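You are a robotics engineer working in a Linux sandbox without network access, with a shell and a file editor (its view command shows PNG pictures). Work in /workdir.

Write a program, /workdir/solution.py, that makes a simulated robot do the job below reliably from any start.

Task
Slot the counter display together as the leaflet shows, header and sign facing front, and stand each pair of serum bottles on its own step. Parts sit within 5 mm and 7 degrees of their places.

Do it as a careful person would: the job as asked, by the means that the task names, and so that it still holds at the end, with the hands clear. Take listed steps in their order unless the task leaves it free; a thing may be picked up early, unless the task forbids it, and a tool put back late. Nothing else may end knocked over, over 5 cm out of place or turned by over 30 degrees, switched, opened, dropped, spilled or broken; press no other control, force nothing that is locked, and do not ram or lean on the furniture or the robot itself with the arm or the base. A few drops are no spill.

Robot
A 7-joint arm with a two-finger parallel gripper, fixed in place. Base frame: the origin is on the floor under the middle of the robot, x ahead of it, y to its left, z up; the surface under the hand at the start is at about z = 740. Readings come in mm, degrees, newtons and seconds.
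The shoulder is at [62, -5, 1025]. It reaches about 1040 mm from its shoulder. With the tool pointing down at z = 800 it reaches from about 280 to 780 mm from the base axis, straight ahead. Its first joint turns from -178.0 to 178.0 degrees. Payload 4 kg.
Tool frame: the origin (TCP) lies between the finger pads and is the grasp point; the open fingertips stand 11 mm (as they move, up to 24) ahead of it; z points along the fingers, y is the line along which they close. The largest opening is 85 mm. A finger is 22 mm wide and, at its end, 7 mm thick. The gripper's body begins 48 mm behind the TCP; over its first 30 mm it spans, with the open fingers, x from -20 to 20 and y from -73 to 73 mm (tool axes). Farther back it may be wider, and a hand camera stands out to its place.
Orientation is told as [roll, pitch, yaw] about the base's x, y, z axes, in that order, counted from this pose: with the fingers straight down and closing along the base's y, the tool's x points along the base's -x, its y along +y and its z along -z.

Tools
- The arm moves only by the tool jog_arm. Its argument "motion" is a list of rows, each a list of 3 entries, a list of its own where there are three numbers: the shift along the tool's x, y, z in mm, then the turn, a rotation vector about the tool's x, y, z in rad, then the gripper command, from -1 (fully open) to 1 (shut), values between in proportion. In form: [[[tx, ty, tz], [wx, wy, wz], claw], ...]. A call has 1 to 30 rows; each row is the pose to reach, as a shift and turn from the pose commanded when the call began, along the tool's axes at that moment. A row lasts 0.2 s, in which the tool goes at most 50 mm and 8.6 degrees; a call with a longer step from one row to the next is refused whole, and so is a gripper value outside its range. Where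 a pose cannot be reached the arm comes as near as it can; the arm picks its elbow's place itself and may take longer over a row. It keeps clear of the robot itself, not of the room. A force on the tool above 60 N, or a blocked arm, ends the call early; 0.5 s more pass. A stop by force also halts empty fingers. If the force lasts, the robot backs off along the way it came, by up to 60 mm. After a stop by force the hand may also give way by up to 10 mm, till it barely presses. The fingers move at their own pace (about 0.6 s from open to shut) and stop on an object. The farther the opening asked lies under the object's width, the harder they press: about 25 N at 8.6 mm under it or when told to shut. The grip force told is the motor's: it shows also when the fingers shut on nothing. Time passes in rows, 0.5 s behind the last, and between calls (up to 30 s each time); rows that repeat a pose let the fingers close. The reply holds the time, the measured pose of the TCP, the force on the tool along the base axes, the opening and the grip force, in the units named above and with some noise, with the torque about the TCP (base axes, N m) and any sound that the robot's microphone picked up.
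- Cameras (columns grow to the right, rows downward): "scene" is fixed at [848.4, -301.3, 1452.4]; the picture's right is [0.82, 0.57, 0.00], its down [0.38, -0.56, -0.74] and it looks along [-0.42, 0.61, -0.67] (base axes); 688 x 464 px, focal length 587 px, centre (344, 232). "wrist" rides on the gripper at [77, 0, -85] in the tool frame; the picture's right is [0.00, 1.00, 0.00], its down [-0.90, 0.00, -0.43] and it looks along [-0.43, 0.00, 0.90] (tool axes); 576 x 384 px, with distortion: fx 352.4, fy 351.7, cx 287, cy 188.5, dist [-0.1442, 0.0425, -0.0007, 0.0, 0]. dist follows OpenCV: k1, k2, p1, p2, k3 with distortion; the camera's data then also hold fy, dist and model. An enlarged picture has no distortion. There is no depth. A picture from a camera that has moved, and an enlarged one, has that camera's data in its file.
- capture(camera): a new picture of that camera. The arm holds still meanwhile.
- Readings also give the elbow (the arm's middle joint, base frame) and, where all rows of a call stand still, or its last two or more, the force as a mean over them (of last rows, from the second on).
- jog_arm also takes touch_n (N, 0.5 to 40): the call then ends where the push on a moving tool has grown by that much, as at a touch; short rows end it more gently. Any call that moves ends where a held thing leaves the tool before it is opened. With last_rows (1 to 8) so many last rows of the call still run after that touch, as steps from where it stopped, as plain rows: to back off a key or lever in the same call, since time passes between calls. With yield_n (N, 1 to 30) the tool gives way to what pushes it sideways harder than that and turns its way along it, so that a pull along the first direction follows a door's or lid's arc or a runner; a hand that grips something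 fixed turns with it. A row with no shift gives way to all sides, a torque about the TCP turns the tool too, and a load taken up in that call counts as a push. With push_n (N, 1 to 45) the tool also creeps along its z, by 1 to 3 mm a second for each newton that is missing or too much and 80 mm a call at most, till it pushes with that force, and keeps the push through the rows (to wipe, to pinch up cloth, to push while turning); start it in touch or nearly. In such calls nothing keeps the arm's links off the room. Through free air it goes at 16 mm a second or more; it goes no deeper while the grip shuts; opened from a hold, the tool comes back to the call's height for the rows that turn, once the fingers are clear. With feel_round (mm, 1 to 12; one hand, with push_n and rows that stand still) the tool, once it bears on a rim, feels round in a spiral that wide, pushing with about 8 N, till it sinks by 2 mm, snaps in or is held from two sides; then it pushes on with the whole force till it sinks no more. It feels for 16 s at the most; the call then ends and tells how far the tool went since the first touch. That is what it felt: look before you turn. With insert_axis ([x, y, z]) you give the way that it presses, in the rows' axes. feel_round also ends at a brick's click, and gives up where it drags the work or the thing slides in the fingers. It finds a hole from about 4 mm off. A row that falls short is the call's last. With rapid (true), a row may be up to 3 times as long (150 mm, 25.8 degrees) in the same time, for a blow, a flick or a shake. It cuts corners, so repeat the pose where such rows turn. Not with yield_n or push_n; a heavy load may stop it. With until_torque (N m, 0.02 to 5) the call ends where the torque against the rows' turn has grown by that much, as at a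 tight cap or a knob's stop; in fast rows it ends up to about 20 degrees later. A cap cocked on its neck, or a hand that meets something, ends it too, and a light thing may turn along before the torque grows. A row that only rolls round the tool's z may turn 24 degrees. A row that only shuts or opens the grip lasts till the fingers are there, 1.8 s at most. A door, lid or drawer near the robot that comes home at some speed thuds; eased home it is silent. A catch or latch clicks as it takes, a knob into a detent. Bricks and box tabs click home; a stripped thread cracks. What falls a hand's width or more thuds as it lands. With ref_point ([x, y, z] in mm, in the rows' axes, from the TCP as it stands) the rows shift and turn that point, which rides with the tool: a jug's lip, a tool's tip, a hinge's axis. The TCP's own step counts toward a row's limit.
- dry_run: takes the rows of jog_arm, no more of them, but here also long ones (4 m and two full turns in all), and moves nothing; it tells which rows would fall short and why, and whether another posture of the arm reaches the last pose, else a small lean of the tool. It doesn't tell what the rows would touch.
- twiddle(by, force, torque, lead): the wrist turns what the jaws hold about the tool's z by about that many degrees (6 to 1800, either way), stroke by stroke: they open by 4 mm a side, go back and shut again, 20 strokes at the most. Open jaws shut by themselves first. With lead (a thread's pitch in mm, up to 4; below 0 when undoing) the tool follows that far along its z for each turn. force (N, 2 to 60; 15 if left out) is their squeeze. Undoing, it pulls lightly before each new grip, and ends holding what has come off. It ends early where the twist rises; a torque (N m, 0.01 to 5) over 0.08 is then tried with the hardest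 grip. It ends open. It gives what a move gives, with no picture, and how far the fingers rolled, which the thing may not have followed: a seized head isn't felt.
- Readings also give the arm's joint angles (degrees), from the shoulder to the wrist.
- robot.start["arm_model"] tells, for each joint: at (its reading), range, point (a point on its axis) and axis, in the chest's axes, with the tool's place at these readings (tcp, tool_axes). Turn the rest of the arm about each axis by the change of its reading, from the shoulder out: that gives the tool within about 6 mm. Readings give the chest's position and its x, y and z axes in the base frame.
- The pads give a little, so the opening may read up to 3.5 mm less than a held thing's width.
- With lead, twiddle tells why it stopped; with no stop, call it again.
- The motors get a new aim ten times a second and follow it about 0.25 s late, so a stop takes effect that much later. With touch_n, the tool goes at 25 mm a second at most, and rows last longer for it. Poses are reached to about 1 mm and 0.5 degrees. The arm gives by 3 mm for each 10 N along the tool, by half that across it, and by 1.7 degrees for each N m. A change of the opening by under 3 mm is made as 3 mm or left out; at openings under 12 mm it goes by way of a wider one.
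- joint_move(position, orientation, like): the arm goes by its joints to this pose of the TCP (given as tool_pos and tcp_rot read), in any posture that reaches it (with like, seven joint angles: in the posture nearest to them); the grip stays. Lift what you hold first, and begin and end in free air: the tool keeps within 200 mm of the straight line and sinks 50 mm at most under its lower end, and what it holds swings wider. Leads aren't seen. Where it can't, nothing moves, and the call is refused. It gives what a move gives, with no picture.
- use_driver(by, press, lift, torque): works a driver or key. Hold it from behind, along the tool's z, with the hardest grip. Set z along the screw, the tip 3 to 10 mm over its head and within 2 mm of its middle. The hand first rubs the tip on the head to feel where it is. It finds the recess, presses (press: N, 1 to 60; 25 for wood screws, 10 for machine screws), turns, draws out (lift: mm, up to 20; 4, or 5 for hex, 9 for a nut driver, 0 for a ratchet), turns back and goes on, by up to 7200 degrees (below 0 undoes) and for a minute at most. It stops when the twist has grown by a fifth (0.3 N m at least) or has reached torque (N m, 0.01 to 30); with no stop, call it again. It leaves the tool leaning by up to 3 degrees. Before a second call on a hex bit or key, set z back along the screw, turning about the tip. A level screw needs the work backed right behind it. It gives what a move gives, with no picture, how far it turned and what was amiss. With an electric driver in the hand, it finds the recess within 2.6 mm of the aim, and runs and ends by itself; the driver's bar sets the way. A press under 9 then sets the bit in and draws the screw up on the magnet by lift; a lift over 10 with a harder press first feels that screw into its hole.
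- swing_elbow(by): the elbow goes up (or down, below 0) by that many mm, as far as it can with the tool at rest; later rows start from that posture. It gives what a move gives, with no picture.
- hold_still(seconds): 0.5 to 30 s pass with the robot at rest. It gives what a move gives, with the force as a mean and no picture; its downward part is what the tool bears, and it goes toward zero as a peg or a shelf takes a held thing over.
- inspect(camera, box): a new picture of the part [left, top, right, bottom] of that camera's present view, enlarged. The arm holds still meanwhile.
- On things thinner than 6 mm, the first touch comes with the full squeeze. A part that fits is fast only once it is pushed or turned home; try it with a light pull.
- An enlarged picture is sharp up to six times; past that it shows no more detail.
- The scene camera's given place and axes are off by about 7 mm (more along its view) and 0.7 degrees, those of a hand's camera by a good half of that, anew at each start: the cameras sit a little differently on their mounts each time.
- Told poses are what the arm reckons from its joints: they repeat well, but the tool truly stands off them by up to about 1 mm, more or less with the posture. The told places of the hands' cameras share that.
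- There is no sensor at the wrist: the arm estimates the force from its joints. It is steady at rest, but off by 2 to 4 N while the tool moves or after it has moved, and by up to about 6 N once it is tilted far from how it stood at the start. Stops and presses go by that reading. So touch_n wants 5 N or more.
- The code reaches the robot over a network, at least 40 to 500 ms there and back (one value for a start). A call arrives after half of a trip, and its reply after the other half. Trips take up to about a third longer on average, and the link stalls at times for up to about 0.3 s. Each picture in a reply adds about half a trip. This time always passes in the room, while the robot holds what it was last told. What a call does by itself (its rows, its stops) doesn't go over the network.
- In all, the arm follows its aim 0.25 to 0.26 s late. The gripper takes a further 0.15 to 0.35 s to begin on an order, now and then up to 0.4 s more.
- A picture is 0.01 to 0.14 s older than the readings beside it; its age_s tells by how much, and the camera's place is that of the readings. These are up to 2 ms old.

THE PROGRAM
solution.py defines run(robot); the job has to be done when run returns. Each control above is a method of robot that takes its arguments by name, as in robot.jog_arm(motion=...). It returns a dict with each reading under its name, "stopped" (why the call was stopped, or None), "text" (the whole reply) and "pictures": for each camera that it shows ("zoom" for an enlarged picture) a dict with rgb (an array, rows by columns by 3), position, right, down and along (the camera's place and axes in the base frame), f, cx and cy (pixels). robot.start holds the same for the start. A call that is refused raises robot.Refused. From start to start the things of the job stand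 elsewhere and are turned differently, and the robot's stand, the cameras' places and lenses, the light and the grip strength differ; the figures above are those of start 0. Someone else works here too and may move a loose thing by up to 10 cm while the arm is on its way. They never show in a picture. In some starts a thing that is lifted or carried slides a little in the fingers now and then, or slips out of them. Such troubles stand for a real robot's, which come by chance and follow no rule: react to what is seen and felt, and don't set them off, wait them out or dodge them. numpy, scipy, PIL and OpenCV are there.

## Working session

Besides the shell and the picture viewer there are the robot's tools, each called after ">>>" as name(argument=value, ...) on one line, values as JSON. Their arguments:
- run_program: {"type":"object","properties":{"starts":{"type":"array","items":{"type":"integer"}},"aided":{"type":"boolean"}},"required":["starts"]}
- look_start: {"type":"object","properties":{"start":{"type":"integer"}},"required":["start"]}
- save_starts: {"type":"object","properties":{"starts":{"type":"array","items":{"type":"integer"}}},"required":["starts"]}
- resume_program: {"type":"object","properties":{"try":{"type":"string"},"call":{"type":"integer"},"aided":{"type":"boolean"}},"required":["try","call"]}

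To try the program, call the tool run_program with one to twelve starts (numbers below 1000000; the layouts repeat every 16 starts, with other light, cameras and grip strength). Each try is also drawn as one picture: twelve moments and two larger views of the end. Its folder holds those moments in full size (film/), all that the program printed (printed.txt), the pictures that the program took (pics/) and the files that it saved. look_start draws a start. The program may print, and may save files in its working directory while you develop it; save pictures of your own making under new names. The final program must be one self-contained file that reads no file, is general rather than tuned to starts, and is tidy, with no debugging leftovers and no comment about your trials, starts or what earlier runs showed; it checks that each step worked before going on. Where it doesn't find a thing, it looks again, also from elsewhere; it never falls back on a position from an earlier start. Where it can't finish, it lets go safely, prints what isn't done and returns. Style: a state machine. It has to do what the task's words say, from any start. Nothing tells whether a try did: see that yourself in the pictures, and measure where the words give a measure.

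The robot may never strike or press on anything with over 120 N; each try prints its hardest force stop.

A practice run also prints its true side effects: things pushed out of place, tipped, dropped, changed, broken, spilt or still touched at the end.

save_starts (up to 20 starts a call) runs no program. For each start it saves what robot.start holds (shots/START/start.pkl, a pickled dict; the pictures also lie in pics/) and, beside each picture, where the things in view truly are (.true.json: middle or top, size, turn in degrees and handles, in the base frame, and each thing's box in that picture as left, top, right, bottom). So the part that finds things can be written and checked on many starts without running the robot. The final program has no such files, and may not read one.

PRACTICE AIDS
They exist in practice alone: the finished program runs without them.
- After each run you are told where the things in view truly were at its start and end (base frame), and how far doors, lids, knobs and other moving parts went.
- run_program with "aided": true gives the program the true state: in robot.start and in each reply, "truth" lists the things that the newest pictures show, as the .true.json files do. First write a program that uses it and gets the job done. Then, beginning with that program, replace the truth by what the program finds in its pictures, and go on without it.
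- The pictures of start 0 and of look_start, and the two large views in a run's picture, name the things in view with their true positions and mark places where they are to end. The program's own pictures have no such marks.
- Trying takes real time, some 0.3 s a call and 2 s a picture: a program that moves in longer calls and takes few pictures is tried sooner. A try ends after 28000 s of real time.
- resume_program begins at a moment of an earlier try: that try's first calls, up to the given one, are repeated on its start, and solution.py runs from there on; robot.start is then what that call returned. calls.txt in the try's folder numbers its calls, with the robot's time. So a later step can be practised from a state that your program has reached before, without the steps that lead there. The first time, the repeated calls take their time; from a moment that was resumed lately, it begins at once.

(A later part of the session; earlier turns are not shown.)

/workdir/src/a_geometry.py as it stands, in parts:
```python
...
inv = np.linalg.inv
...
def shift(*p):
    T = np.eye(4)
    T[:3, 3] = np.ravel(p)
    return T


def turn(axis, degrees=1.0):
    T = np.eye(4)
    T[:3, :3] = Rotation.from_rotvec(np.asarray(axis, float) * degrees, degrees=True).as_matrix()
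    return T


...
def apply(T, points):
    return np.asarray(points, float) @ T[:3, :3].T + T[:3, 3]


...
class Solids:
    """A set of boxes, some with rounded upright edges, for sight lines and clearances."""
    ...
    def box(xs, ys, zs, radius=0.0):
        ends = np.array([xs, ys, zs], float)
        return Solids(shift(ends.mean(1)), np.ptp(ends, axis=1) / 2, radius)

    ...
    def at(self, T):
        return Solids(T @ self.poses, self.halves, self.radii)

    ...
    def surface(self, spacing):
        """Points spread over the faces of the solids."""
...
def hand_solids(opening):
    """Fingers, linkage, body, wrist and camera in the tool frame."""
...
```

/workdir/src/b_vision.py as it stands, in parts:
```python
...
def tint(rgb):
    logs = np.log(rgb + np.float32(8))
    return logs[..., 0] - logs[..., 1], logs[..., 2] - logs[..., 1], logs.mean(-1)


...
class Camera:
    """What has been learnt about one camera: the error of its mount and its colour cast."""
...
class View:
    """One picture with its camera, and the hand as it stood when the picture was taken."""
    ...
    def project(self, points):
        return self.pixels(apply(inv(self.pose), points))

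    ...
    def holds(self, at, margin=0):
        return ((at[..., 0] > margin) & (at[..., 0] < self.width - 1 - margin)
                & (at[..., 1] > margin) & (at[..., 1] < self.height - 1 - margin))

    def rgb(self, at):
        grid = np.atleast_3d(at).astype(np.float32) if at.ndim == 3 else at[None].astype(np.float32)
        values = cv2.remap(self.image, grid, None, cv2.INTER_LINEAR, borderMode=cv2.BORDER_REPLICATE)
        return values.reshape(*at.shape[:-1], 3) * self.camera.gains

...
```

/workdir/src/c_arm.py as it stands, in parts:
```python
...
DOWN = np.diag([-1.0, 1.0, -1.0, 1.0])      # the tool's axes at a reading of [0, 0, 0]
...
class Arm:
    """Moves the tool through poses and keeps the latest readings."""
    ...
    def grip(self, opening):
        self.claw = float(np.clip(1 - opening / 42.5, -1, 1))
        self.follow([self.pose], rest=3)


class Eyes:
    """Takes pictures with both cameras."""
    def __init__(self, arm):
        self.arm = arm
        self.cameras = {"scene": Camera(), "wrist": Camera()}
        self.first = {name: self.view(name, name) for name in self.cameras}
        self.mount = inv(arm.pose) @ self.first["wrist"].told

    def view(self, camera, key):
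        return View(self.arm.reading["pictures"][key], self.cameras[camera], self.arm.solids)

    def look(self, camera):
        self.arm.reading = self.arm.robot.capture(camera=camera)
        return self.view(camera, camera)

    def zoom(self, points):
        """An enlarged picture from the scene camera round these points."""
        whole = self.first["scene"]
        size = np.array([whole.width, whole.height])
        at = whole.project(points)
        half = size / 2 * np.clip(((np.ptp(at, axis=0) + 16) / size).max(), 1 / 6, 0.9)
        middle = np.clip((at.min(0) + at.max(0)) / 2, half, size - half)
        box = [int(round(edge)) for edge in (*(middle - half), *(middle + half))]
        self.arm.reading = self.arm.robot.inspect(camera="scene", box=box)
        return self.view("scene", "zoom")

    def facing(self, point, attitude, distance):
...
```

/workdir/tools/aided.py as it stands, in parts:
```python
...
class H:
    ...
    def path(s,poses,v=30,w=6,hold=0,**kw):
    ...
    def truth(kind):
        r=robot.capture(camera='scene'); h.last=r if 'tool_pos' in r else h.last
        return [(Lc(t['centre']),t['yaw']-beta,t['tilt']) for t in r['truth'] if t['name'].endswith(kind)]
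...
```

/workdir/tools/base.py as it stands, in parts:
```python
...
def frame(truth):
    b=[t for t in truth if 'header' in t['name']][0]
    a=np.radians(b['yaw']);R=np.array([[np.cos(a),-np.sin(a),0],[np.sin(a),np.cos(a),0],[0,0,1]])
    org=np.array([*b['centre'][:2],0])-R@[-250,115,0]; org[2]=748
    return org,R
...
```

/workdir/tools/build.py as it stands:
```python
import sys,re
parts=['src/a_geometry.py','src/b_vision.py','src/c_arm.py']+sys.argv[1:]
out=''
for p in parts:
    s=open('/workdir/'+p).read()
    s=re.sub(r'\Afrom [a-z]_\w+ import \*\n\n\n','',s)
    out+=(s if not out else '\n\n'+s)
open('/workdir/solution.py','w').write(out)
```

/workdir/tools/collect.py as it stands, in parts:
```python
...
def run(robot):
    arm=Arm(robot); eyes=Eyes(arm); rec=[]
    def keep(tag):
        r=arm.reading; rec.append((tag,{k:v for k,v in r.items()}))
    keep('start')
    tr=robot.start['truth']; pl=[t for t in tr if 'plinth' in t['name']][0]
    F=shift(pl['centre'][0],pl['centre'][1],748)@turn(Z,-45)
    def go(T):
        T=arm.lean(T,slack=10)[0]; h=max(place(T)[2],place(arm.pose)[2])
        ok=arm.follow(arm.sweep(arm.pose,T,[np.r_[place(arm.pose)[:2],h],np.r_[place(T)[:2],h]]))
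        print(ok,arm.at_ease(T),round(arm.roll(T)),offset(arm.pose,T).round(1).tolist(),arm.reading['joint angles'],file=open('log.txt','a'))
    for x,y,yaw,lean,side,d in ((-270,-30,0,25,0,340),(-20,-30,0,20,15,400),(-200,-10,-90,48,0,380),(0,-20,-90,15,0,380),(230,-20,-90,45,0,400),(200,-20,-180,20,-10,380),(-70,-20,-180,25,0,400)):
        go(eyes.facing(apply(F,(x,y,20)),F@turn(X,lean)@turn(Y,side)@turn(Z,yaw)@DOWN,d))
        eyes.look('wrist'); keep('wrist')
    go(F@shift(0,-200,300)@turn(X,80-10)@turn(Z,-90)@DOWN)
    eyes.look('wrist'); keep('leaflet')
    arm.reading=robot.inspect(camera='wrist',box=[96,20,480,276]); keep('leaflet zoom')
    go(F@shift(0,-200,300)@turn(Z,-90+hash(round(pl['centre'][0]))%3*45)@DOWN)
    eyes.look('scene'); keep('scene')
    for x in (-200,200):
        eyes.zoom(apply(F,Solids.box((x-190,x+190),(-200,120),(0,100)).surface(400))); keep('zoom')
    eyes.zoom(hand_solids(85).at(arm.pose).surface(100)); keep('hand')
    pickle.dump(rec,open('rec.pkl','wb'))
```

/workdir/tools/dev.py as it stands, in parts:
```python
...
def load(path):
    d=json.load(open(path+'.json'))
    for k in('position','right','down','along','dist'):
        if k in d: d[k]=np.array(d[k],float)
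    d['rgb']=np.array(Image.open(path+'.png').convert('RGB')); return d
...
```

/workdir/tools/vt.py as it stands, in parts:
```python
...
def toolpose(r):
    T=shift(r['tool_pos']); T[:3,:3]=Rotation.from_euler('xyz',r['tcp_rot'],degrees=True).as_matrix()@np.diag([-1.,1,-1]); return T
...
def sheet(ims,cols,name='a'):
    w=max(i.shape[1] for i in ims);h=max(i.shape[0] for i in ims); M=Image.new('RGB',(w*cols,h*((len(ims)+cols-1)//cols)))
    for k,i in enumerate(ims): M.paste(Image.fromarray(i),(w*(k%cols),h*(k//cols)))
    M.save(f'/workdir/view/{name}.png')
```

```bash
cd /workdir; python - <<'E'
s=open('src/c_arm.py').read()
s=s.replace('''        self.first = {name: self.view(name, name) for name in self.cameras}
        self.mount = inv(arm.pose) @ self.first["wrist"].told

    def view(self, camera, key):
        return View(self.arm.reading["pictures"][key], self.cameras[camera], self.arm.solids)

    def look(self, camera):
        self.arm.reading = self.arm.robot.capture(camera=camera)
        return self.view(camera, camera)
''','''        self.first = {name: self.view(arm.reading["pictures"][name], name) for name in self.cameras}
        self.mount = inv(arm.pose) @ self.first["wrist"].told

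    def view(self, picture, camera):
        return View(picture, self.cameras[camera], self.arm.solids)

    def look(self, camera):
        return self.view(self.arm.robot.capture(camera=camera)["pictures"][camera], camera)
''').replace('''        self.arm.reading = self.arm.robot.inspect(camera="scene", box=box)
        return self.view("scene", "zoom")
''','''        return self.view(self.arm.robot.inspect(camera="scene", box=box)["pictures"]["zoom"], "scene")
''')
open('src/c_arm.py','w').write(s)
s=open('tools/collect.py').read()
s=s.replace('''    arm=Arm(robot); eyes=Eyes(arm); rec=[]
    def keep(tag):
        r=arm.reading; rec.append((tag,{k:v for k,v in r.items()}))
''','''    class Spy:
        start=robot.start; last=robot.start
        def __getattr__(s,n):
            def f(**k):
                s.last=getattr(robot,n)(**k); return s.last
            return f
    spy=Spy(); arm=Arm(spy); eyes=Eyes(arm); rec=[]
    def keep(tag):
        rec.append((tag,{**arm.reading,**spy.last}))
''').replace("arm.reading=robot.inspect","spy.inspect")
open('tools/collect.py','w').write(s)
E
python tools/build.py tools/collect.py; rm -rf runs/009*
```

```text
(no output)
```

>>> run_program(starts=[19], aided=true)

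```text
start 19: the program ran to its end; ended at 35 s after 22 calls; force stops 0; side effects: none; picture: runs/010_start19/film.png
truly, at the start (base frame, mm): display side middle [277.0, 574.0, 824.0], turned -45.0 degrees; display side middle [235.0, 617.0, 824.0], turned -45.0 degrees; display step middle [677.0, 394.0, 763.0], turned -45.0 degrees; serum bottle middle [393.0, 345.0, 782.0], turned -20.0 degrees; serum bottle middle [252.0, 500.0, 782.0], turned -98.0 degrees; display step middle [620.0, 337.0, 763.0], turned -45.0 degrees; serum bottle middle [475.0, 263.0, 782.0], turned 30.0 degrees; serum bottle middle [358.0, 399.0, 782.0], turned 75.0 degrees; display step middle [564.0, 281.0, 763.0], turned -45.0 degrees; serum bottle middle [311.0, 427.0, 782.0], turned -70.0 degrees; serum bottle middle [434.0, 304.0, 782.0], turned 5.0 degrees; display header middle [327.0, 751.0, 800.0], turned -45.0 degrees; display sign middle [171.0, 687.0, 769.0], turned -45.0 degrees; display work board middle [422.0, 493.0, 750.0], turned -45.0 degrees; display plinth middle [451.0, 522.0, 761.0], turned -45.0 degrees
truly, at the end (base frame, mm): display side middle [277.0, 574.0, 824.0], turned -45.0 degrees; display side middle [235.0, 617.0, 824.0], turned -45.0 degrees; display step middle [677.0, 394.0, 763.0], turned -45.0 degrees; serum bottle middle [393.0, 345.0, 782.0], turned -20.0 degrees; serum bottle middle [252.0, 500.0, 782.0], turned -98.0 degrees; display step middle [620.0, 337.0, 763.0], turned -45.0 degrees; serum bottle middle [475.0, 263.0, 782.0], turned 30.0 degrees; serum bottle middle [358.0, 399.0, 782.0], turned 75.0 degrees; display step middle [564.0, 281.0, 763.0], turned -45.0 degrees; serum bottle middle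 [311.0, 427.0, 782.0], turned -70.0 degrees; serum bottle middle [434.0, 304.0, 782.0], turned 5.0 degrees; display header middle [327.0, 751.0, 800.0], turned -45.0 degrees; display sign middle [171.0, 687.0, 769.0], turned -45.0 degrees; display work board middle [422.0, 493.0, 750.0], turned -45.0 degrees; display plinth middle [451.0, 522.0, 761.0], turned -45.0 degrees
```

```bash
cd /workdir; cat runs/010_start19/log.txt; cat > /tmp/q.py <<'E'
import sys; sys.path.insert(0,'/workdir/tools')
from vt import *
rec=pickle.load(open('/workdir/runs/010_start19/rec.pkl','rb'))
ims=[]
for tag,r in rec[1:]:
    for k,p in r['pictures'].items(): ims.append(cv2.resize(np.asarray(p['rgb']),(480,320),interpolation=cv2.INTER_AREA)); print(tag,k,p['rgb'].shape,end='; ')
sheet(ims,4)
E
python /tmp/q.py
```

```text
True True 138 [-0.3, 0.1, -0.5, 0.1, 0.1, 0.3] [78.3, 38.3, -22.9, 71.5, 38.5, 60.6, 24.7]
True True 85 [0.2, 1.7, 1.0, 0.2, -0.2, -0.1] [14.1, 20.1, -42.0, 92.4, 0.6, 50.6, 85.6]
True True 243 [0.2, 0.3, -1.0, 0.2, 0.0, -0.1] [80.6, 23.1, -22.0, 114.3, 82.0, 45.8, -117.2]
True True 191 [-0.3, -1.3, -0.8, -0.3, 0.4, -0.1] [34.2, 35.3, -40.3, 66.8, 28.4, 72.0, -27.1]
True True 140 [-1.5, 0.4, -0.1, 0.1, -0.2, 0.4] [-47.5, 17.6, -73.8, 126.6, -10.3, 6.4, 36.1]
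True True 267 [-0.0, -0.5, -0.4, 0.1, 0.1, -0.2] [34.4, 18.4, -5.9, 91.3, 12.9, 50.3, -93.2]
True True 289 [0.4, -0.8, -0.1, -0.1, -0.3, 0.0] [53.9, 13.5, -11.1, 98.6, 15.4, 45.3, -117.8]
True False 240 [-2.4, 1.2, -3.4, 0.4, 3.0, -7.5] [39.1, 7.5, -38.6, 144.8, 133.9, 46.8, -161.0]
True True 147 [-0.3, 0.6, -0.4, -0.1, -0.1, 0.1] [30.8, 25.4, -40.5, 79.9, 16.2, 80.5, 19.0]
wrist wrist (384, 576, 3); wrist wrist (384, 576, 3); wrist wrist (384, 576, 3); wrist wrist (384, 576, 3); wrist wrist (384, 576, 3); wrist wrist (384, 576, 3); wrist wrist (384, 576, 3); leaflet wrist (384, 576, 3); leaflet zoom zoom (384, 576, 3); scene scene (464, 688, 3); zoom zoom (464, 688, 3); zoom zoom (464, 688, 3); hand zoom (464, 688, 3); 
```

View /workdir/view/a.png

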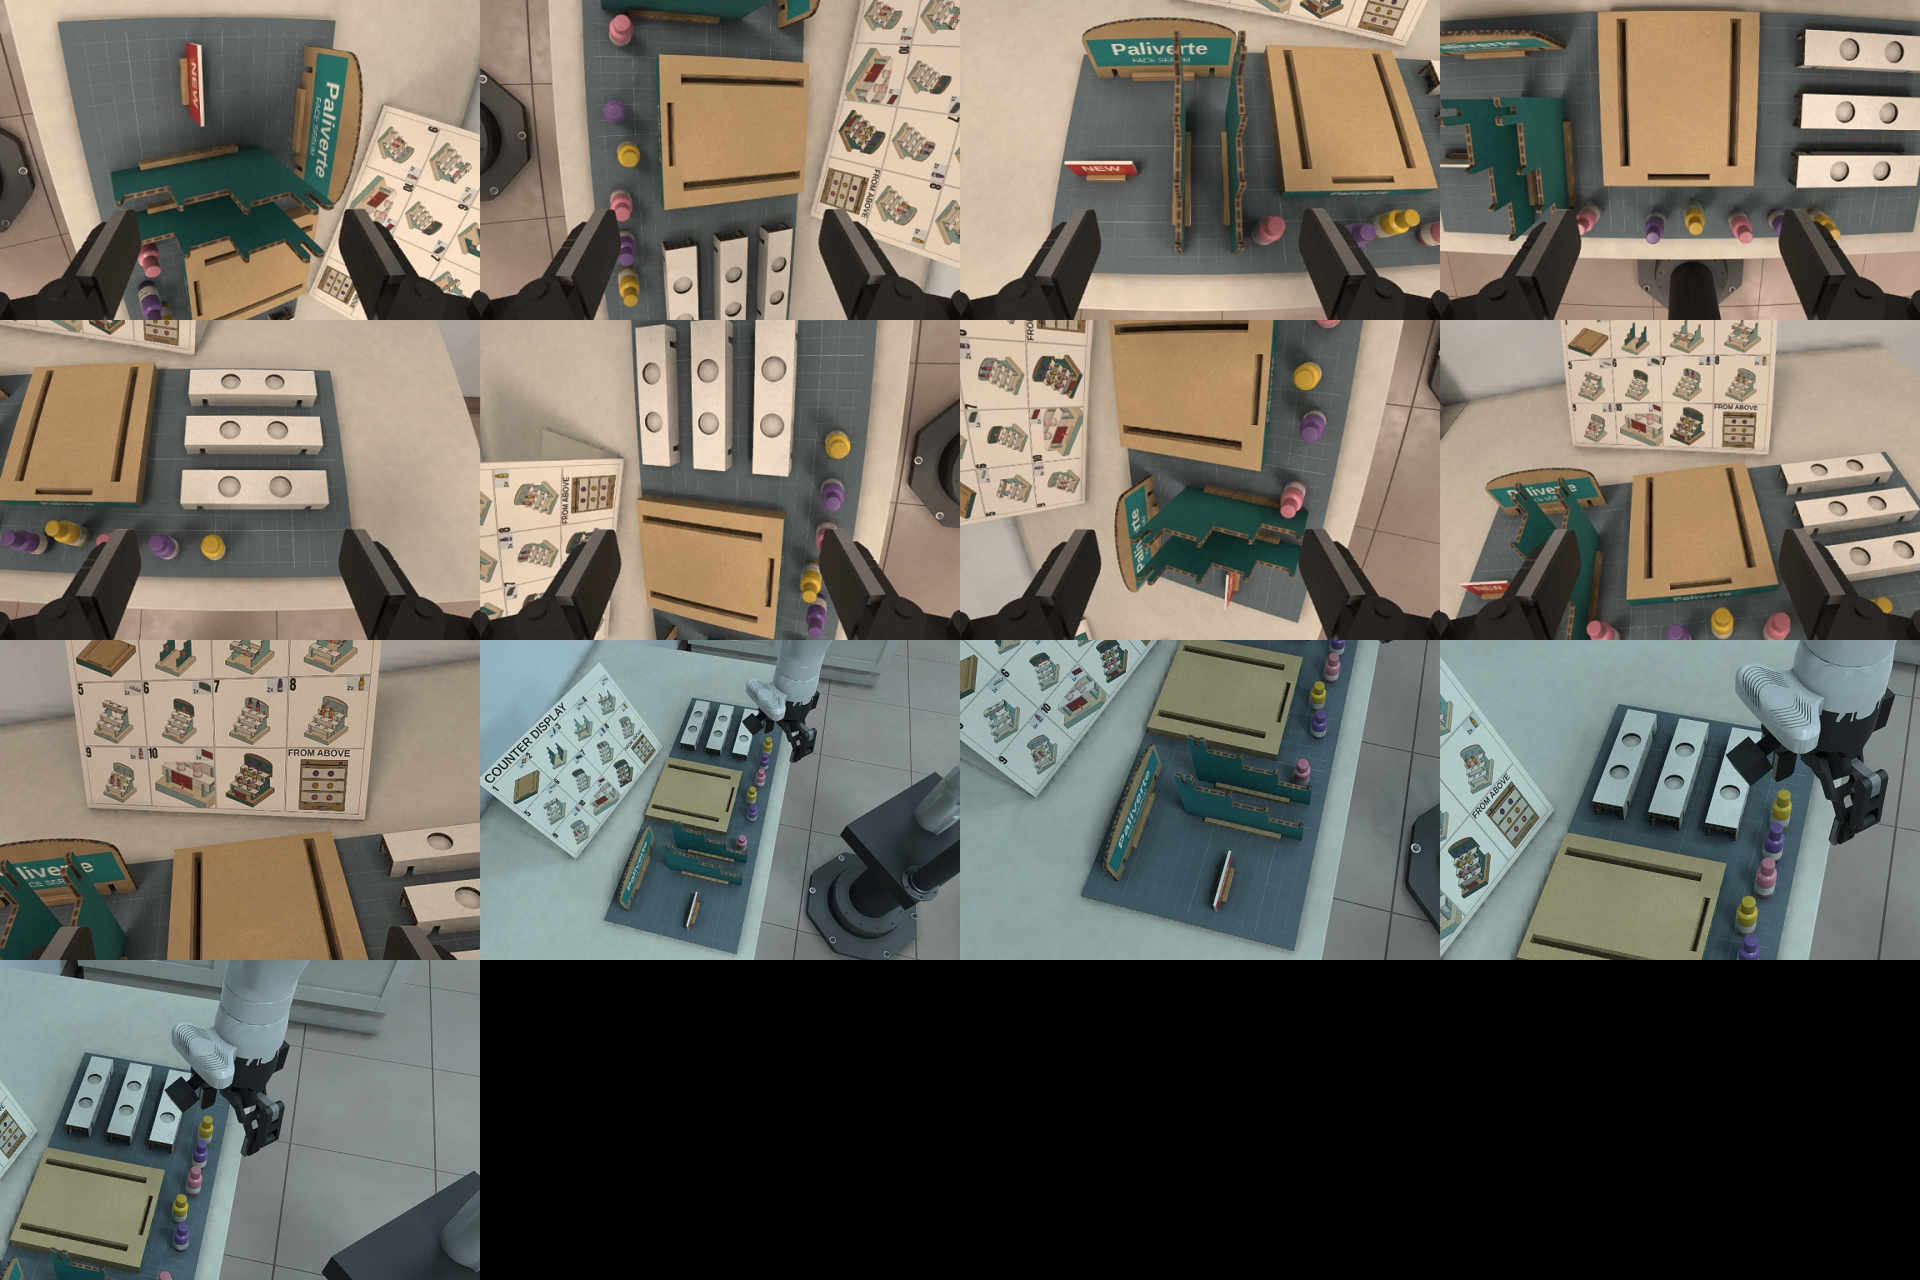

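```bash
cd /workdir; python - <<'E'
s=open('tools/collect.py').read()
s=s.replace("(-270,-30,0,25,0,340),(-20,-30,0,20,15,400),(-200,-10,-90,48,0,380),(0,-20,-90,15,0,380),(230,-20,-90,45,0,400),(200,-20,-180,20,-10,380),(-70,-20,-180,25,0,400)","(-20,-40,0,15,5,420),(-250,-30,0,25,10,380),(-190,-20,-90,38,0,420),(0,-40,-90,10,0,400),(180,-40,-90,28,0,420),(200,-40,-180,15,-10,420),(-40,-40,-180,20,0,420)")
s=s.replace("""    go(F@shift(0,-200,300)@turn(X,80-10)@turn(Z,-90)@DOWN)
    eyes.look('wrist'); keep('leaflet')
    spy.inspect(camera='wrist',box=[96,20,480,276]); keep('leaflet zoom')
""","")
s=s.replace("    pickle.dump(","    eyes.zoom(apply(F,Solids.box((-150,200),(150,300),(0,100)).surface(400))); keep('leaflet')\n    pickle.dump(")
s=s.replace("eyes.zoom(hand_solids(85).at(arm.pose).surface(100))","arm.grip([6,26,44,62][int(pl['centre'][1])%4]); eyes.zoom(apply(arm.pose,Solids.box((-30,90),(-50,50),(-170,20)).surface(400)))")
s=s.replace("go(F@shift(0,-200,300)@turn(Z,-90+hash(round(pl['centre'][0]))%3*45)@DOWN)","go(F@shift(0,-120,200)@turn(Z,-180+hash(round(pl['centre'][0]))%3*90)@DOWN)")
open('tools/collect.py','w').write(s)
E
python tools/build.py tools/collect.py
```

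```text
(no output)
```

>>> run_program(starts=[32,33,34,36,37,38,39,40,41,42], aided=true)

```text
start 32: the program ran to its end; ended at 25 s after 21 calls; force stops 0; side effects: none; picture: runs/011_start32/film.png
truly, at the start (base frame, mm): display side middle [313.0, 397.0, 824.0], turned -45.0 degrees; display side middle [270.0, 440.0, 824.0], turned -45.0 degrees; display step middle [712.0, 217.0, 763.0], turned -45.0 degrees; serum bottle middle [429.0, 168.0, 782.0], turned -20.0 degrees; serum bottle middle [313.0, 301.0, 782.0], turned -23.0 degrees; display step middle [655.0, 161.0, 763.0], turned -45.0 degrees; serum bottle middle [511.0, 86.0, 782.0], turned 30.0 degrees; serum bottle middle [400.0, 219.0, 782.0], turned -45.0 degrees; display step middle [599.0, 104.0, 763.0], turned -45.0 degrees; serum bottle middle [346.0, 250.0, 782.0], turned -70.0 degrees; serum bottle middle [470.0, 127.0, 782.0], turned 5.0 degrees; display header middle [362.0, 574.0, 800.0], turned -45.0 degrees; display plinth middle [486.0, 345.0, 761.0], turned -45.0 degrees; display work board middle [458.0, 316.0, 750.0], turned -45.0 degrees; display leaflet middle [762.0, 468.0, 873.0], turned -31.0 degrees
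truly, at the end (base frame, mm): display side middle [313.0, 397.0, 824.0], turned -45.0 degrees; display side middle [270.0, 440.0, 824.0], turned -45.0 degrees; display step middle [712.0, 217.0, 763.0], turned -45.0 degrees; serum bottle middle [429.0, 168.0, 782.0], turned -20.0 degrees; serum bottle middle [313.0, 301.0, 782.0], turned -23.0 degrees; display step middle [655.0, 161.0, 763.0], turned -45.0 degrees; serum bottle middle [511.0, 86.0, 782.0], turned 30.0 degrees; serum bottle middle [400.0, 219.0, 782.0], turned -45.0 degrees; display step middle [599.0, 104.0, 763.0], turned -45.0 degrees; serum bottle middle [346.0, 250.0, 782.0], turned -70.0 degrees; serum bottle middle [470.0, 127.0, 782.0], turned 5.0 degrees; display header middle [362.0, 574.0, 800.0], turned -45.0 degrees; display sign middle [206.0, 511.0, 769.0], turned -45.0 degrees; display work board middle [458.0, 316.0, 750.0], turned -45.0 degrees; display plinth middle [486.0, 345.0, 761.0], turned -45.0 degrees; display leaflet middle [762.0, 468.0, 873.0], turned -31.0 degrees

start 33: the program ran to its end; ended at 36 s after 21 calls; force stops 0; side effects: none; picture: runs/011_start33/film.png
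truly, at the start (base frame, mm): display side middle [383.0, 397.0, 824.0], turned -45.0 degrees; display side middle [341.0, 440.0, 824.0], turned -45.0 degrees; display step middle [783.0, 217.0, 763.0], turned -45.0 degrees; serum bottle middle [499.0, 185.0, 782.0], turned -29.0 degrees; serum bottle middle [367.0, 291.0, 782.0], turned 71.0 degrees; display step middle [726.0, 161.0, 763.0], turned -45.0 degrees; serum bottle middle [581.0, 86.0, 782.0], turned 30.0 degrees; serum bottle middle [458.0, 209.0, 782.0], turned -45.0 degrees; display step middle [670.0, 104.0, 763.0], turned -45.0 degrees; serum bottle middle [417.0, 250.0, 782.0], turned -70.0 degrees; serum bottle middle [540.0, 127.0, 782.0], turned 5.0 degrees; display header middle [433.0, 574.0, 800.0], turned -45.0 degrees; display sign middle [277.0, 511.0, 769.0], turned -45.0 degrees; display plinth middle [557.0, 345.0, 761.0], turned -45.0 degrees; display work board middle [528.0, 316.0, 750.0], turned -45.0 degrees; display leaflet middle [659.0, 599.0, 873.0], turned -41.0 degrees
truly, at the end (base frame, mm): display side middle [383.0, 397.0, 824.0], turned -45.0 degrees; display side middle [341.0, 440.0, 824.0], turned -45.0 degrees; display step middle [783.0, 217.0, 763.0], turned -45.0 degrees; serum bottle middle [499.0, 185.0, 782.0], turned -29.0 degrees; serum bottle middle [367.0, 291.0, 782.0], turned 71.0 degrees; display step middle [726.0, 161.0, 763.0], turned -45.0 degrees; serum bottle middle [581.0, 86.0, 782.0], turned 30.0 degrees; serum bottle middle [458.0, 209.0, 782.0], turned -45.0 degrees; display step middle [670.0, 104.0, 763.0], turned -45.0 degrees; serum bottle middle [417.0, 250.0, 782.0], turned -70.0 degrees; serum bottle middle [540.0, 127.0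, 782.0], turned 5.0 degrees; display header middle [433.0, 574.0, 800.0], turned -45.0 degrees; display sign middle [277.0, 511.0, 769.0], turned -45.0 degrees; display work board middle [528.0, 316.0, 750.0], turned -45.0 degrees; display plinth middle [557.0, 345.0, 761.0], turned -45.0 degrees; display leaflet middle [659.0, 599.0, 873.0], turned -41.0 degrees

start 34: the program ran to its end; ended at 25 s after 21 calls; force stops 0; side effects: none; picture: runs/011_start34/film.png
truly, at the start (base frame, mm): display side middle [313.0, 397.0, 824.0], turned -45.0 degrees; display side middle [270.0, 440.0, 824.0], turned -45.0 degrees; display step middle [712.0, 217.0, 763.0], turned -45.0 degrees; serum bottle middle [429.0, 168.0, 782.0], turned -20.0 degrees; serum bottle middle [293.0, 315.0, 782.0], turned 21.0 degrees; display step middle [655.0, 161.0, 763.0], turned -45.0 degrees; serum bottle middle [511.0, 86.0, 782.0], turned 30.0 degrees; serum bottle middle [387.0, 209.0, 782.0], turned -45.0 degrees; display step middle [599.0, 104.0, 763.0], turned -45.0 degrees; serum bottle middle [346.0, 250.0, 782.0], turned -70.0 degrees; serum bottle middle [485.0, 136.0, 782.0], turned -149.0 degrees; display header middle [362.0, 574.0, 800.0], turned -45.0 degrees; display sign middle [206.0, 511.0, 769.0], turned -45.0 degrees; display work board middle [458.0, 316.0, 750.0], turned -45.0 degrees; display plinth middle [486.0, 345.0, 761.0], turned -45.0 degrees
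truly, at the end (base frame, mm): display side middle [313.0, 397.0, 824.0], turned -45.0 degrees; display side middle [270.0, 440.0, 824.0], turned -45.0 degrees; display step middle [712.0, 217.0, 763.0], turned -45.0 degrees; serum bottle middle [429.0, 168.0, 782.0], turned -20.0 degrees; serum bottle middle [293.0, 315.0, 782.0], turned 21.0 degrees; display step middle [655.0, 161.0, 763.0], turned -45.0 degrees; serum bottle middle [511.0, 86.0, 782.0], turned 30.0 degrees; serum bottle middle [387.0, 209.0, 782.0], turned -45.0 degrees; display step middle [599.0, 104.0, 763.0], turned -45.0 degrees; serum bottle middle [346.0, 250.0, 782.0], turned -70.0 degrees; serum bottle middle [485.0, 136.0, 782.0], turned -149.0 degrees; display header middle [362.0, 574.0, 800.0], turned -45.0 degrees; display sign middle [206.0, 511.0, 769.0], turned -45.0 degrees; display work board middle [458.0, 316.0, 750.0], turned -45.0 degrees; display plinth middle [486.0, 345.0, 761.0], turned -45.0 degrees; display leaflet middle [613.0, 607.0, 873.0], turned -57.0 degrees

start 36: the program ran to its end; ended at 27 s after 21 calls; force stops 0; side effects: none; picture: runs/011_start36/film.png
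truly, at the start (base frame, mm): display side middle [383.0, 468.0, 824.0], turned -45.0 degrees; display side middle [341.0, 511.0, 824.0], turned -45.0 degrees; display step middle [783.0, 288.0, 763.0], turned -45.0 degrees; serum bottle middle [503.0, 256.0, 782.0], turned -175.0 degrees; serum bottle middle [376.0, 362.0, 782.0], turned -95.0 degrees; display step middle [726.0, 231.0, 763.0], turned -45.0 degrees; serum bottle middle [581.0, 157.0, 782.0], turned 30.0 degrees; serum bottle middle [458.0, 280.0, 782.0], turned -45.0 degrees; display step middle [670.0, 175.0, 763.0], turned -45.0 degrees; serum bottle middle [417.0, 321.0, 782.0], turned -70.0 degrees; serum bottle middle [540.0, 198.0, 782.0], turned 5.0 degrees; display header middle [433.0, 645.0, 800.0], turned -45.0 degrees; display sign middle [277.0, 581.0, 769.0], turned -45.0 degrees; display work board middle [528.0, 387.0, 750.0], turned -45.0 degrees; display plinth middle [557.0, 416.0, 761.0], turned -45.0 degrees
truly, at the end (base frame, mm): display side middle [383.0, 468.0, 824.0], turned -45.0 degrees; display side middle [341.0, 511.0, 824.0], turned -45.0 degrees; display step middle [783.0, 288.0, 763.0], turned -45.0 degrees; serum bottle middle [503.0, 256.0, 782.0], turned -175.0 degrees; serum bottle middle [376.0, 362.0, 782.0], turned -95.0 degrees; display step middle [726.0, 231.0, 763.0], turned -45.0 degrees; serum bottle middle [581.0, 157.0, 782.0], turned 30.0 degrees; serum bottle middle [458.0, 280.0, 782.0], turned -45.0 degrees; display step middle [670.0, 175.0, 763.0], turned -45.0 degrees; serum bottle middle [417.0, 321.0, 782.0], turned -70.0 degrees; serum bottle middle [540.0, 198.0, 782.0], turned 5.0 degrees; display header middle [433.0, 645.0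, 800.0], turned -45.0 degrees; display sign middle [277.0, 581.0, 769.0], turned -45.0 degrees; display work board middle [528.0, 387.0, 750.0], turned -45.0 degrees; display plinth middle [557.0, 416.0, 761.0], turned -45.0 degrees; display leaflet middle [732.0, 650.0, 873.0], turned -60.0 degrees

start 37: the program crashed; ended at 0 s after 0 calls; force stops 0; side effects: none; picture: runs/011_start37/film.png
truly, at the start (base frame, mm): display side middle [313.0, 468.0, 824.0], turned -45.0 degrees; display side middle [270.0, 511.0, 824.0], turned -45.0 degrees; display step middle [712.0, 288.0, 763.0], turned -45.0 degrees; serum bottle middle [429.0, 239.0, 782.0], turned -20.0 degrees; serum bottle middle [305.0, 362.0, 782.0], turned -95.0 degrees; display step middle [655.0, 231.0, 763.0], turned -45.0 degrees; serum bottle middle [491.0, 149.0, 782.0], turned 39.0 degrees; serum bottle middle [387.0, 280.0, 782.0], turned -45.0 degrees; display step middle [590.0, 201.0, 763.0], turned 137.0 degrees; serum bottle middle [346.0, 321.0, 782.0], turned -70.0 degrees; serum bottle middle [470.0, 198.0, 782.0], turned 5.0 degrees; display header middle [362.0, 645.0, 800.0], turned -45.0 degrees; display sign middle [206.0, 581.0, 769.0], turned -45.0 degrees
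truly, at the end (base frame, mm): display side middle [313.0, 468.0, 824.0], turned -45.0 degrees; display side middle [270.0, 511.0, 824.0], turned -45.0 degrees; display step middle [712.0, 288.0, 763.0], turned -45.0 degrees; serum bottle middle [429.0, 239.0, 782.0], turned -20.0 degrees; serum bottle middle [305.0, 362.0, 782.0], turned -95.0 degrees; display step middle [655.0, 231.0, 763.0], turned -45.0 degrees; serum bottle middle [491.0, 149.0, 782.0], turned 39.0 degrees; serum bottle middle [387.0, 280.0, 782.0], turned -45.0 degrees; display step middle [590.0, 201.0, 763.0], turned 137.0 degrees; serum bottle middle [346.0, 321.0, 782.0], turned -70.0 degrees; serum bottle middle [470.0, 198.0, 782.0], turned 5.0 degrees; display header middle [362.0, 645.0, 800.0], turned -45.0 degrees; display sign middle [206.0, 581.0, 769.0], turned -45.0 degrees
Traceback (most recent call last):
  File "solution.py", line 878, in run
    tr=robot.start['truth']; pl=[t for t in tr if 'plinth' in t['name']][0]
                                ~~~~~~~~~~~~~~~~~~~~~~~~~~~~~~~~~~~~~~~~^^^
IndexError: list index out of range

start 38: the program ran to its end; ended at 24 s after 21 calls; force stops 0; side effects: none; picture: runs/011_start38/film.png
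truly, at the start (base frame, mm): display side middle [313.0, 468.0, 824.0], turned -45.0 degrees; display side middle [270.0, 511.0, 824.0], turned -45.0 degrees; display step middle [712.0, 288.0, 763.0], turned -45.0 degrees; serum bottle middle [429.0, 239.0, 782.0], turned -20.0 degrees; serum bottle middle [305.0, 362.0, 782.0], turned -95.0 degrees; display step middle [655.0, 231.0, 763.0], turned -45.0 degrees; serum bottle middle [499.0, 141.0, 782.0], turned 105.0 degrees; serum bottle middle [387.0, 280.0, 782.0], turned -45.0 degrees; display step middle [599.0, 175.0, 763.0], turned -45.0 degrees; serum bottle middle [346.0, 321.0, 782.0], turned -70.0 degrees; serum bottle middle [470.0, 198.0, 782.0], turned 5.0 degrees; display header middle [362.0, 645.0, 800.0], turned -45.0 degrees; display sign middle [206.0, 581.0, 769.0], turned -45.0 degrees; display work board middle [458.0, 387.0, 750.0], turned -45.0 degrees; display plinth middle [486.0, 416.0, 761.0], turned -45.0 degrees
truly, at the end (base frame, mm): display side middle [313.0, 468.0, 824.0], turned -45.0 degrees; display side middle [270.0, 511.0, 824.0], turned -45.0 degrees; display step middle [712.0, 288.0, 763.0], turned -45.0 degrees; serum bottle middle [429.0, 239.0, 782.0], turned -20.0 degrees; serum bottle middle [305.0, 362.0, 782.0], turned -95.0 degrees; display step middle [655.0, 231.0, 763.0], turned -45.0 degrees; serum bottle middle [499.0, 141.0, 782.0], turned 105.0 degrees; serum bottle middle [387.0, 280.0, 782.0], turned -45.0 degrees; display step middle [599.0, 175.0, 763.0], turned -45.0 degrees; serum bottle middle [346.0, 321.0, 782.0], turned -70.0 degrees; serum bottle middle [470.0, 198.0, 782.0], turned 5.0 degrees; display header middle [362.0, 645.0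, 800.0], turned -45.0 degrees; display sign middle [206.0, 581.0, 769.0], turned -45.0 degrees; display work board middle [458.0, 387.0, 750.0], turned -45.0 degrees; display plinth middle [486.0, 416.0, 761.0], turned -45.0 degrees; display leaflet middle [725.0, 569.0, 873.0], turned -40.0 degrees

start 39: the program crashed; ended at 0 s after 0 calls; force stops 0; side effects: none; picture: runs/011_start39/film.png
truly, at the start (base frame, mm): display side middle [313.0, 468.0, 824.0], turned -45.0 degrees; display side middle [270.0, 511.0, 824.0], turned -45.0 degrees; display step middle [739.0, 286.0, 763.0], turned -32.0 degrees; serum bottle middle [429.0, 239.0, 782.0], turned -20.0 degrees; serum bottle middle [284.0, 385.0, 782.0], turned 146.0 degrees; display step middle [655.0, 231.0, 763.0], turned -45.0 degrees; serum bottle middle [511.0, 157.0, 782.0], turned 30.0 degrees; serum bottle middle [387.0, 280.0, 782.0], turned -45.0 degrees; display step middle [599.0, 175.0, 763.0], turned -45.0 degrees; serum bottle middle [346.0, 321.0, 782.0], turned -70.0 degrees; serum bottle middle [470.0, 198.0, 782.0], turned 5.0 degrees; display header middle [362.0, 645.0, 800.0], turned -45.0 degrees; display sign middle [206.0, 581.0, 769.0], turned -45.0 degrees
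truly, at the end (base frame, mm): display side middle [313.0, 468.0, 824.0], turned -45.0 degrees; display side middle [270.0, 511.0, 824.0], turned -45.0 degrees; display step middle [739.0, 286.0, 763.0], turned -32.0 degrees; serum bottle middle [429.0, 239.0, 782.0], turned -20.0 degrees; serum bottle middle [284.0, 385.0, 782.0], turned 146.0 degrees; display step middle [655.0, 231.0, 763.0], turned -45.0 degrees; serum bottle middle [511.0, 157.0, 782.0], turned 30.0 degrees; serum bottle middle [387.0, 280.0, 782.0], turned -45.0 degrees; display step middle [599.0, 175.0, 763.0], turned -45.0 degrees; serum bottle middle [346.0, 321.0, 782.0], turned -70.0 degrees; serum bottle middle [470.0, 198.0, 782.0], turned 5.0 degrees; display header middle [362.0, 645.0, 800.0], turned -45.0 degrees; display sign middle [206.0, 581.0, 769.0], turned -45.0 degrees
Traceback (most recent call last):
  File "solution.py", line 878, in run
    tr=robot.start['truth']; pl=[t for t in tr if 'plinth' in t['name']][0]
                                ~~~~~~~~~~~~~~~~~~~~~~~~~~~~~~~~~~~~~~~~^^^
IndexError: list index out of range

start 40: the program crashed; ended at 0 s after 0 calls; force stops 0; side effects: none; picture: runs/011_start40/film.png
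truly, at the start (base frame, mm): display side middle [383.0, 468.0, 824.0], turned -45.0 degrees; display side middle [341.0, 511.0, 824.0], turned -45.0 degrees; display step middle [783.0, 288.0, 763.0], turned -45.0 degrees; serum bottle middle [499.0, 239.0, 782.0], turned -20.0 degrees; serum bottle middle [376.0, 362.0, 782.0], turned -95.0 degrees; display step middle [726.0, 231.0, 763.0], turned -45.0 degrees; serum bottle middle [581.0, 157.0, 782.0], turned 30.0 degrees; serum bottle middle [458.0, 280.0, 782.0], turned -45.0 degrees; display step middle [670.0, 175.0, 763.0], turned -45.0 degrees; serum bottle middle [417.0, 321.0, 782.0], turned -70.0 degrees; serum bottle middle [540.0, 198.0, 782.0], turned 5.0 degrees; display header middle [433.0, 645.0, 800.0], turned -45.0 degrees; display sign middle [277.0, 581.0, 769.0], turned -45.0 degrees
truly, at the end (base frame, mm): display side middle [383.0, 468.0, 824.0], turned -45.0 degrees; display side middle [341.0, 511.0, 824.0], turned -45.0 degrees; display step middle [783.0, 288.0, 763.0], turned -45.0 degrees; serum bottle middle [499.0, 239.0, 782.0], turned -20.0 degrees; serum bottle middle [376.0, 362.0, 782.0], turned -95.0 degrees; display step middle [726.0, 231.0, 763.0], turned -45.0 degrees; serum bottle middle [581.0, 157.0, 782.0], turned 30.0 degrees; serum bottle middle [458.0, 280.0, 782.0], turned -45.0 degrees; display step middle [670.0, 175.0, 763.0], turned -45.0 degrees; serum bottle middle [417.0, 321.0, 782.0], turned -70.0 degrees; serum bottle middle [540.0, 198.0, 782.0], turned 5.0 degrees; display header middle [433.0, 645.0, 800.0], turned -45.0 degrees; display sign middle [277.0, 581.0, 769.0], turned -45.0 degrees
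Traceback (most recent call last):
  File "solution.py", line 878, in run
    tr=robot.start['truth']; pl=[t for t in tr if 'plinth' in t['name']][0]
                                ~~~~~~~~~~~~~~~~~~~~~~~~~~~~~~~~~~~~~~~~^^^
IndexError: list index out of range

start 41: the program ran to its end; ended at 23 s after 21 calls; force stops 0; side effects: none; picture: runs/011_start41/film.png
truly, at the start (base frame, mm): display side middle [348.0, 503.0, 824.0], turned -45.0 degrees; display side middle [305.0, 546.0, 824.0], turned -45.0 degrees; display step middle [747.0, 323.0, 763.0], turned -45.0 degrees; serum bottle middle [464.0, 274.0, 782.0], turned -20.0 degrees; serum bottle middle [341.0, 397.0, 782.0], turned -95.0 degrees; display step middle [691.0, 267.0, 763.0], turned -45.0 degrees; serum bottle middle [546.0, 192.0, 782.0], turned 30.0 degrees; serum bottle middle [423.0, 315.0, 782.0], turned -45.0 degrees; display step middle [634.0, 210.0, 763.0], turned -45.0 degrees; serum bottle middle [397.0, 351.0, 782.0], turned -71.0 degrees; serum bottle middle [505.0, 233.0, 782.0], turned 5.0 degrees; display header middle [397.0, 680.0, 800.0], turned -45.0 degrees; display sign middle [242.0, 617.0, 769.0], turned -45.0 degrees; display work board middle [493.0, 422.0, 750.0], turned -45.0 degrees; display plinth middle [522.0, 451.0, 761.0], turned -45.0 degrees
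truly, at the end (base frame, mm): display side middle [348.0, 503.0, 824.0], turned -45.0 degrees; display side middle [305.0, 546.0, 824.0], turned -45.0 degrees; display step middle [747.0, 323.0, 763.0], turned -45.0 degrees; serum bottle middle [464.0, 274.0, 782.0], turned -20.0 degrees; serum bottle middle [341.0, 397.0, 782.0], turned -95.0 degrees; display step middle [691.0, 267.0, 763.0], turned -45.0 degrees; serum bottle middle [546.0, 192.0, 782.0], turned 30.0 degrees; serum bottle middle [423.0, 315.0, 782.0], turned -45.0 degrees; display step middle [634.0, 210.0, 763.0], turned -45.0 degrees; serum bottle middle [397.0, 351.0, 782.0], turned -71.0 degrees; serum bottle middle [505.0, 233.0, 782.0], turned 5.0 degrees; display header middle [397.0, 680.0, 800.0], turned -45.0 degrees; display sign middle [242.0, 617.0, 769.0], turned -45.0 degrees; display work board middle [493.0, 422.0, 750.0], turned -45.0 degrees; display plinth middle [522.0, 451.0, 761.0], turned -45.0 degrees; display leaflet middle [731.0, 576.0, 873.0], turned -44.0 degrees

start 42: the program crashed; ended at 0 s after 0 calls; force stops 0; side effects: none; picture: runs/011_start42/film.png
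truly, at the start (base frame, mm): display side middle [454.0, 468.0, 824.0], turned -45.0 degrees; display side middle [412.0, 511.0, 824.0], turned -45.0 degrees; display step middle [853.0, 288.0, 763.0], turned -45.0 degrees; serum bottle middle [570.0, 239.0, 782.0], turned -20.0 degrees; serum bottle middle [436.0, 355.0, 782.0], turned 142.0 degrees; display step middle [797.0, 231.0, 763.0], turned -45.0 degrees; serum bottle middle [652.0, 157.0, 782.0], turned 30.0 degrees; serum bottle middle [529.0, 280.0, 782.0], turned -45.0 degrees; display step middle [740.0, 175.0, 763.0], turned -45.0 degrees; serum bottle middle [488.0, 321.0, 782.0], turned -70.0 degrees; serum bottle middle [611.0, 198.0, 782.0], turned 5.0 degrees; display header middle [503.0, 645.0, 800.0], turned -45.0 degrees; display sign middle [348.0, 581.0, 769.0], turned -45.0 degrees
truly, at the end (base frame, mm): display side middle [454.0, 468.0, 824.0], turned -45.0 degrees; display side middle [412.0, 511.0, 824.0], turned -45.0 degrees; display step middle [853.0, 288.0, 763.0], turned -45.0 degrees; serum bottle middle [570.0, 239.0, 782.0], turned -20.0 degrees; serum bottle middle [436.0, 355.0, 782.0], turned 142.0 degrees; display step middle [797.0, 231.0, 763.0], turned -45.0 degrees; serum bottle middle [652.0, 157.0, 782.0], turned 30.0 degrees; serum bottle middle [529.0, 280.0, 782.0], turned -45.0 degrees; display step middle [740.0, 175.0, 763.0], turned -45.0 degrees; serum bottle middle [488.0, 321.0, 782.0], turned -70.0 degrees; serum bottle middle [611.0, 198.0, 782.0], turned 5.0 degrees; display header middle [503.0, 645.0, 800.0], turned -45.0 degrees; display sign middle [348.0, 581.0, 769.0], turned -45.0 degrees
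Traceback (most recent call last):
  File "solution.py", line 878, in run
    tr=robot.start['truth']; pl=[t for t in tr if 'plinth' in t['name']][0]
                                ~~~~~~~~~~~~~~~~~~~~~~~~~~~~~~~~~~~~~~~~^^^
IndexError: list index out of range
```

```bash
cd /workdir; rm -rf runs/011_start37 runs/011_start39 runs/011_start40 runs/011_start42; cat > tools/recs.py <<'E'
from vt import *
import glob
def truthpose(t):
    return shift(t['centre'])@turn(Z,t['yaw'])
def load(d):
    rec=pickle.load(open(d+'/rec.pkl','rb')); cams={'wrist':Camera(),'scene':Camera()}; out=[]; truth={}
    for tag,r in rec:
        for k,p in r['pictures'].items():
            c='wrist' if k=='wrist' else 'scene'
            if tag=='leaflet zoom': continue
            v=View(p,cams[c],hand_solids(r['width']).at(toolpose(r))); v.tag=tag; v.kind=k; v.tool=toolpose(r); v.r=r; out.append(v)
        for t in r.get('truth',[]): truth[(t['name'],tuple(np.round(np.array(t['centre'])/5)))]=t
    return cams,out,list(truth.values())
DIRS=sorted(d[:-8] for d in glob.glob('/workdir/runs/*/rec.pkl'))
E
cat > /tmp/q.py <<'E'
import sys; sys.path.insert(0,'/workdir/tools')
from recs import *
from base import frame
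seen=set()
for s in range(32):
    T=json.load(open(f'/workdir/shots/{s}/pics/000_scene.true.json'))['things']; org,B=frame(T)
    for t in T:
        if 'leaflet' in t['name'] and s%16 not in seen: seen.add(s%16); print(s,(B.T@(t['centre']-org)).round(),t['size'],round(t['yaw']+45),t['tilt'])
ims=[]
for d in DIRS:
    cams,V,T=load(d); pl=truthpose([t for t in T if 'plinth' in t['name']][0])
    P=apply(pl,np.mgrid[-50:51:10,-80:90:10,13:14].reshape(3,-1).T)
    print(d[-7:],end=' ')
    for v in V:
        if v.kind=='zoom' or v.tag=='start': continue
        at=v.project(P); ok=v.holds(at,3)
        if ok.sum()<20: continue
        k=np.median(np.array(tint(v.rgb(at[ok]))),axis=1)
        r,b,l=tint(v.image[::4,::4]); m=l>np.percentile(l,75)
        print(f'{v.kind[0]}({k[0]:.2f} {k[1]:.2f} {k[2]:.1f}|{k[0]-np.median(r[m]):.2f} {k[1]-np.median(b[m]):.2f})',end=' ')
    print()
    ims+=[v.image.astype(np.uint8) for v in V if v.tag=='leaflet' and v.kind=='zoom']
sheet(ims,3)
E
python /tmp/q.py
```

```text
18 [-96. 316. 125.] [420.0, 193.0, 265.0] -12 0
21 [ 27. 321. 125.] [420.0, 193.0, 265.0] 12 0
start19 w(0.22 -0.35 5.0|0.13 -0.23) w(0.22 -0.34 5.0|0.12 -0.23) w(0.22 -0.35 5.0|0.13 -0.22) w(0.22 -0.33 5.1|0.12 -0.21) w(0.22 -0.35 4.9|0.13 -0.23) w(0.22 -0.35 5.0|0.13 -0.23) w(0.22 -0.34 5.0|0.13 -0.22) w(0.22 -0.35 5.0|0.13 -0.23) s(0.00 -0.22 4.9|0.13 -0.22) 
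start32 w(0.19 -0.32 4.6|0.14 -0.22) w(0.19 -0.32 4.5|0.14 -0.21) w(0.19 -0.32 4.6|0.14 -0.21) w(0.19 -0.31 4.7|0.13 -0.21) w(0.19 -0.32 4.6|0.15 -0.22) w(0.19 -0.32 4.6|0.14 -0.23) w(0.20 -0.33 4.6|0.14 -0.22) s(0.18 -0.32 4.7|0.19 -0.28) 
start33 w(0.17 -0.28 4.8|0.15 -0.23) w(0.17 -0.28 4.7|0.14 -0.22) w(0.17 -0.28 4.9|0.14 -0.22) w(0.16 -0.27 4.8|0.08 -0.21) w(0.17 -0.28 4.8|0.15 -0.22) w(0.17 -0.29 4.7|0.15 -0.23) w(0.17 -0.29 4.9|0.14 -0.23) s(0.19 -0.31 4.9|0.15 -0.23) 
start34 w(0.12 -0.28 4.9|0.13 -0.23) w(0.13 -0.27 4.9|0.13 -0.22) w(0.12 -0.27 5.0|0.13 -0.22) w(0.11 -0.26 5.0|0.08 -0.21) w(0.12 -0.27 4.9|0.14 -0.23) w(0.12 -0.28 4.9|0.14 -0.23) w(0.12 -0.28 5.0|0.13 -0.22) s(0.12 -0.28 4.9|0.13 -0.23) 
start36 w(0.19 -0.31 4.8|0.14 -0.22) w(0.20 -0.31 4.6|0.14 -0.22) w(0.20 -0.31 4.7|0.14 -0.21) w(0.19 -0.30 4.8|0.07 -0.21) w(0.20 -0.31 4.7|0.15 -0.22) w(0.20 -0.31 4.7|0.15 -0.23) w(0.19 -0.32 4.8|0.14 -0.23) s(0.20 -0.31 4.9|0.14 -0.22) 
start38 w(0.13 -0.25 5.0|0.12 -0.22) w(0.13 -0.26 4.8|0.12 -0.22) w(0.13 -0.26 4.9|0.13 -0.21) w(0.12 -0.24 5.0|0.07 -0.20) w(0.13 -0.25 5.0|0.13 -0.21) w(0.13 -0.25 5.0|0.13 -0.22) w(0.13 -0.25 4.9|0.13 -0.22) s(0.12 -0.23 5.0|0.15 -0.27) 
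start41 w(0.17 -0.25 4.8|0.14 -0.22) w(0.17 -0.26 4.7|0.15 -0.22) w(0.17 -0.25 4.7|0.15 -0.22) w(0.16 -0.24 4.8|0.10 -0.20) w(0.17 -0.25 4.8|0.15 -0.22) w(0.17 -0.25 4.7|0.15 -0.22) w(0.17 -0.25 4.8|0.15 -0.22) s(0.17 -0.26 4.8|0.15 -0.23) 
```

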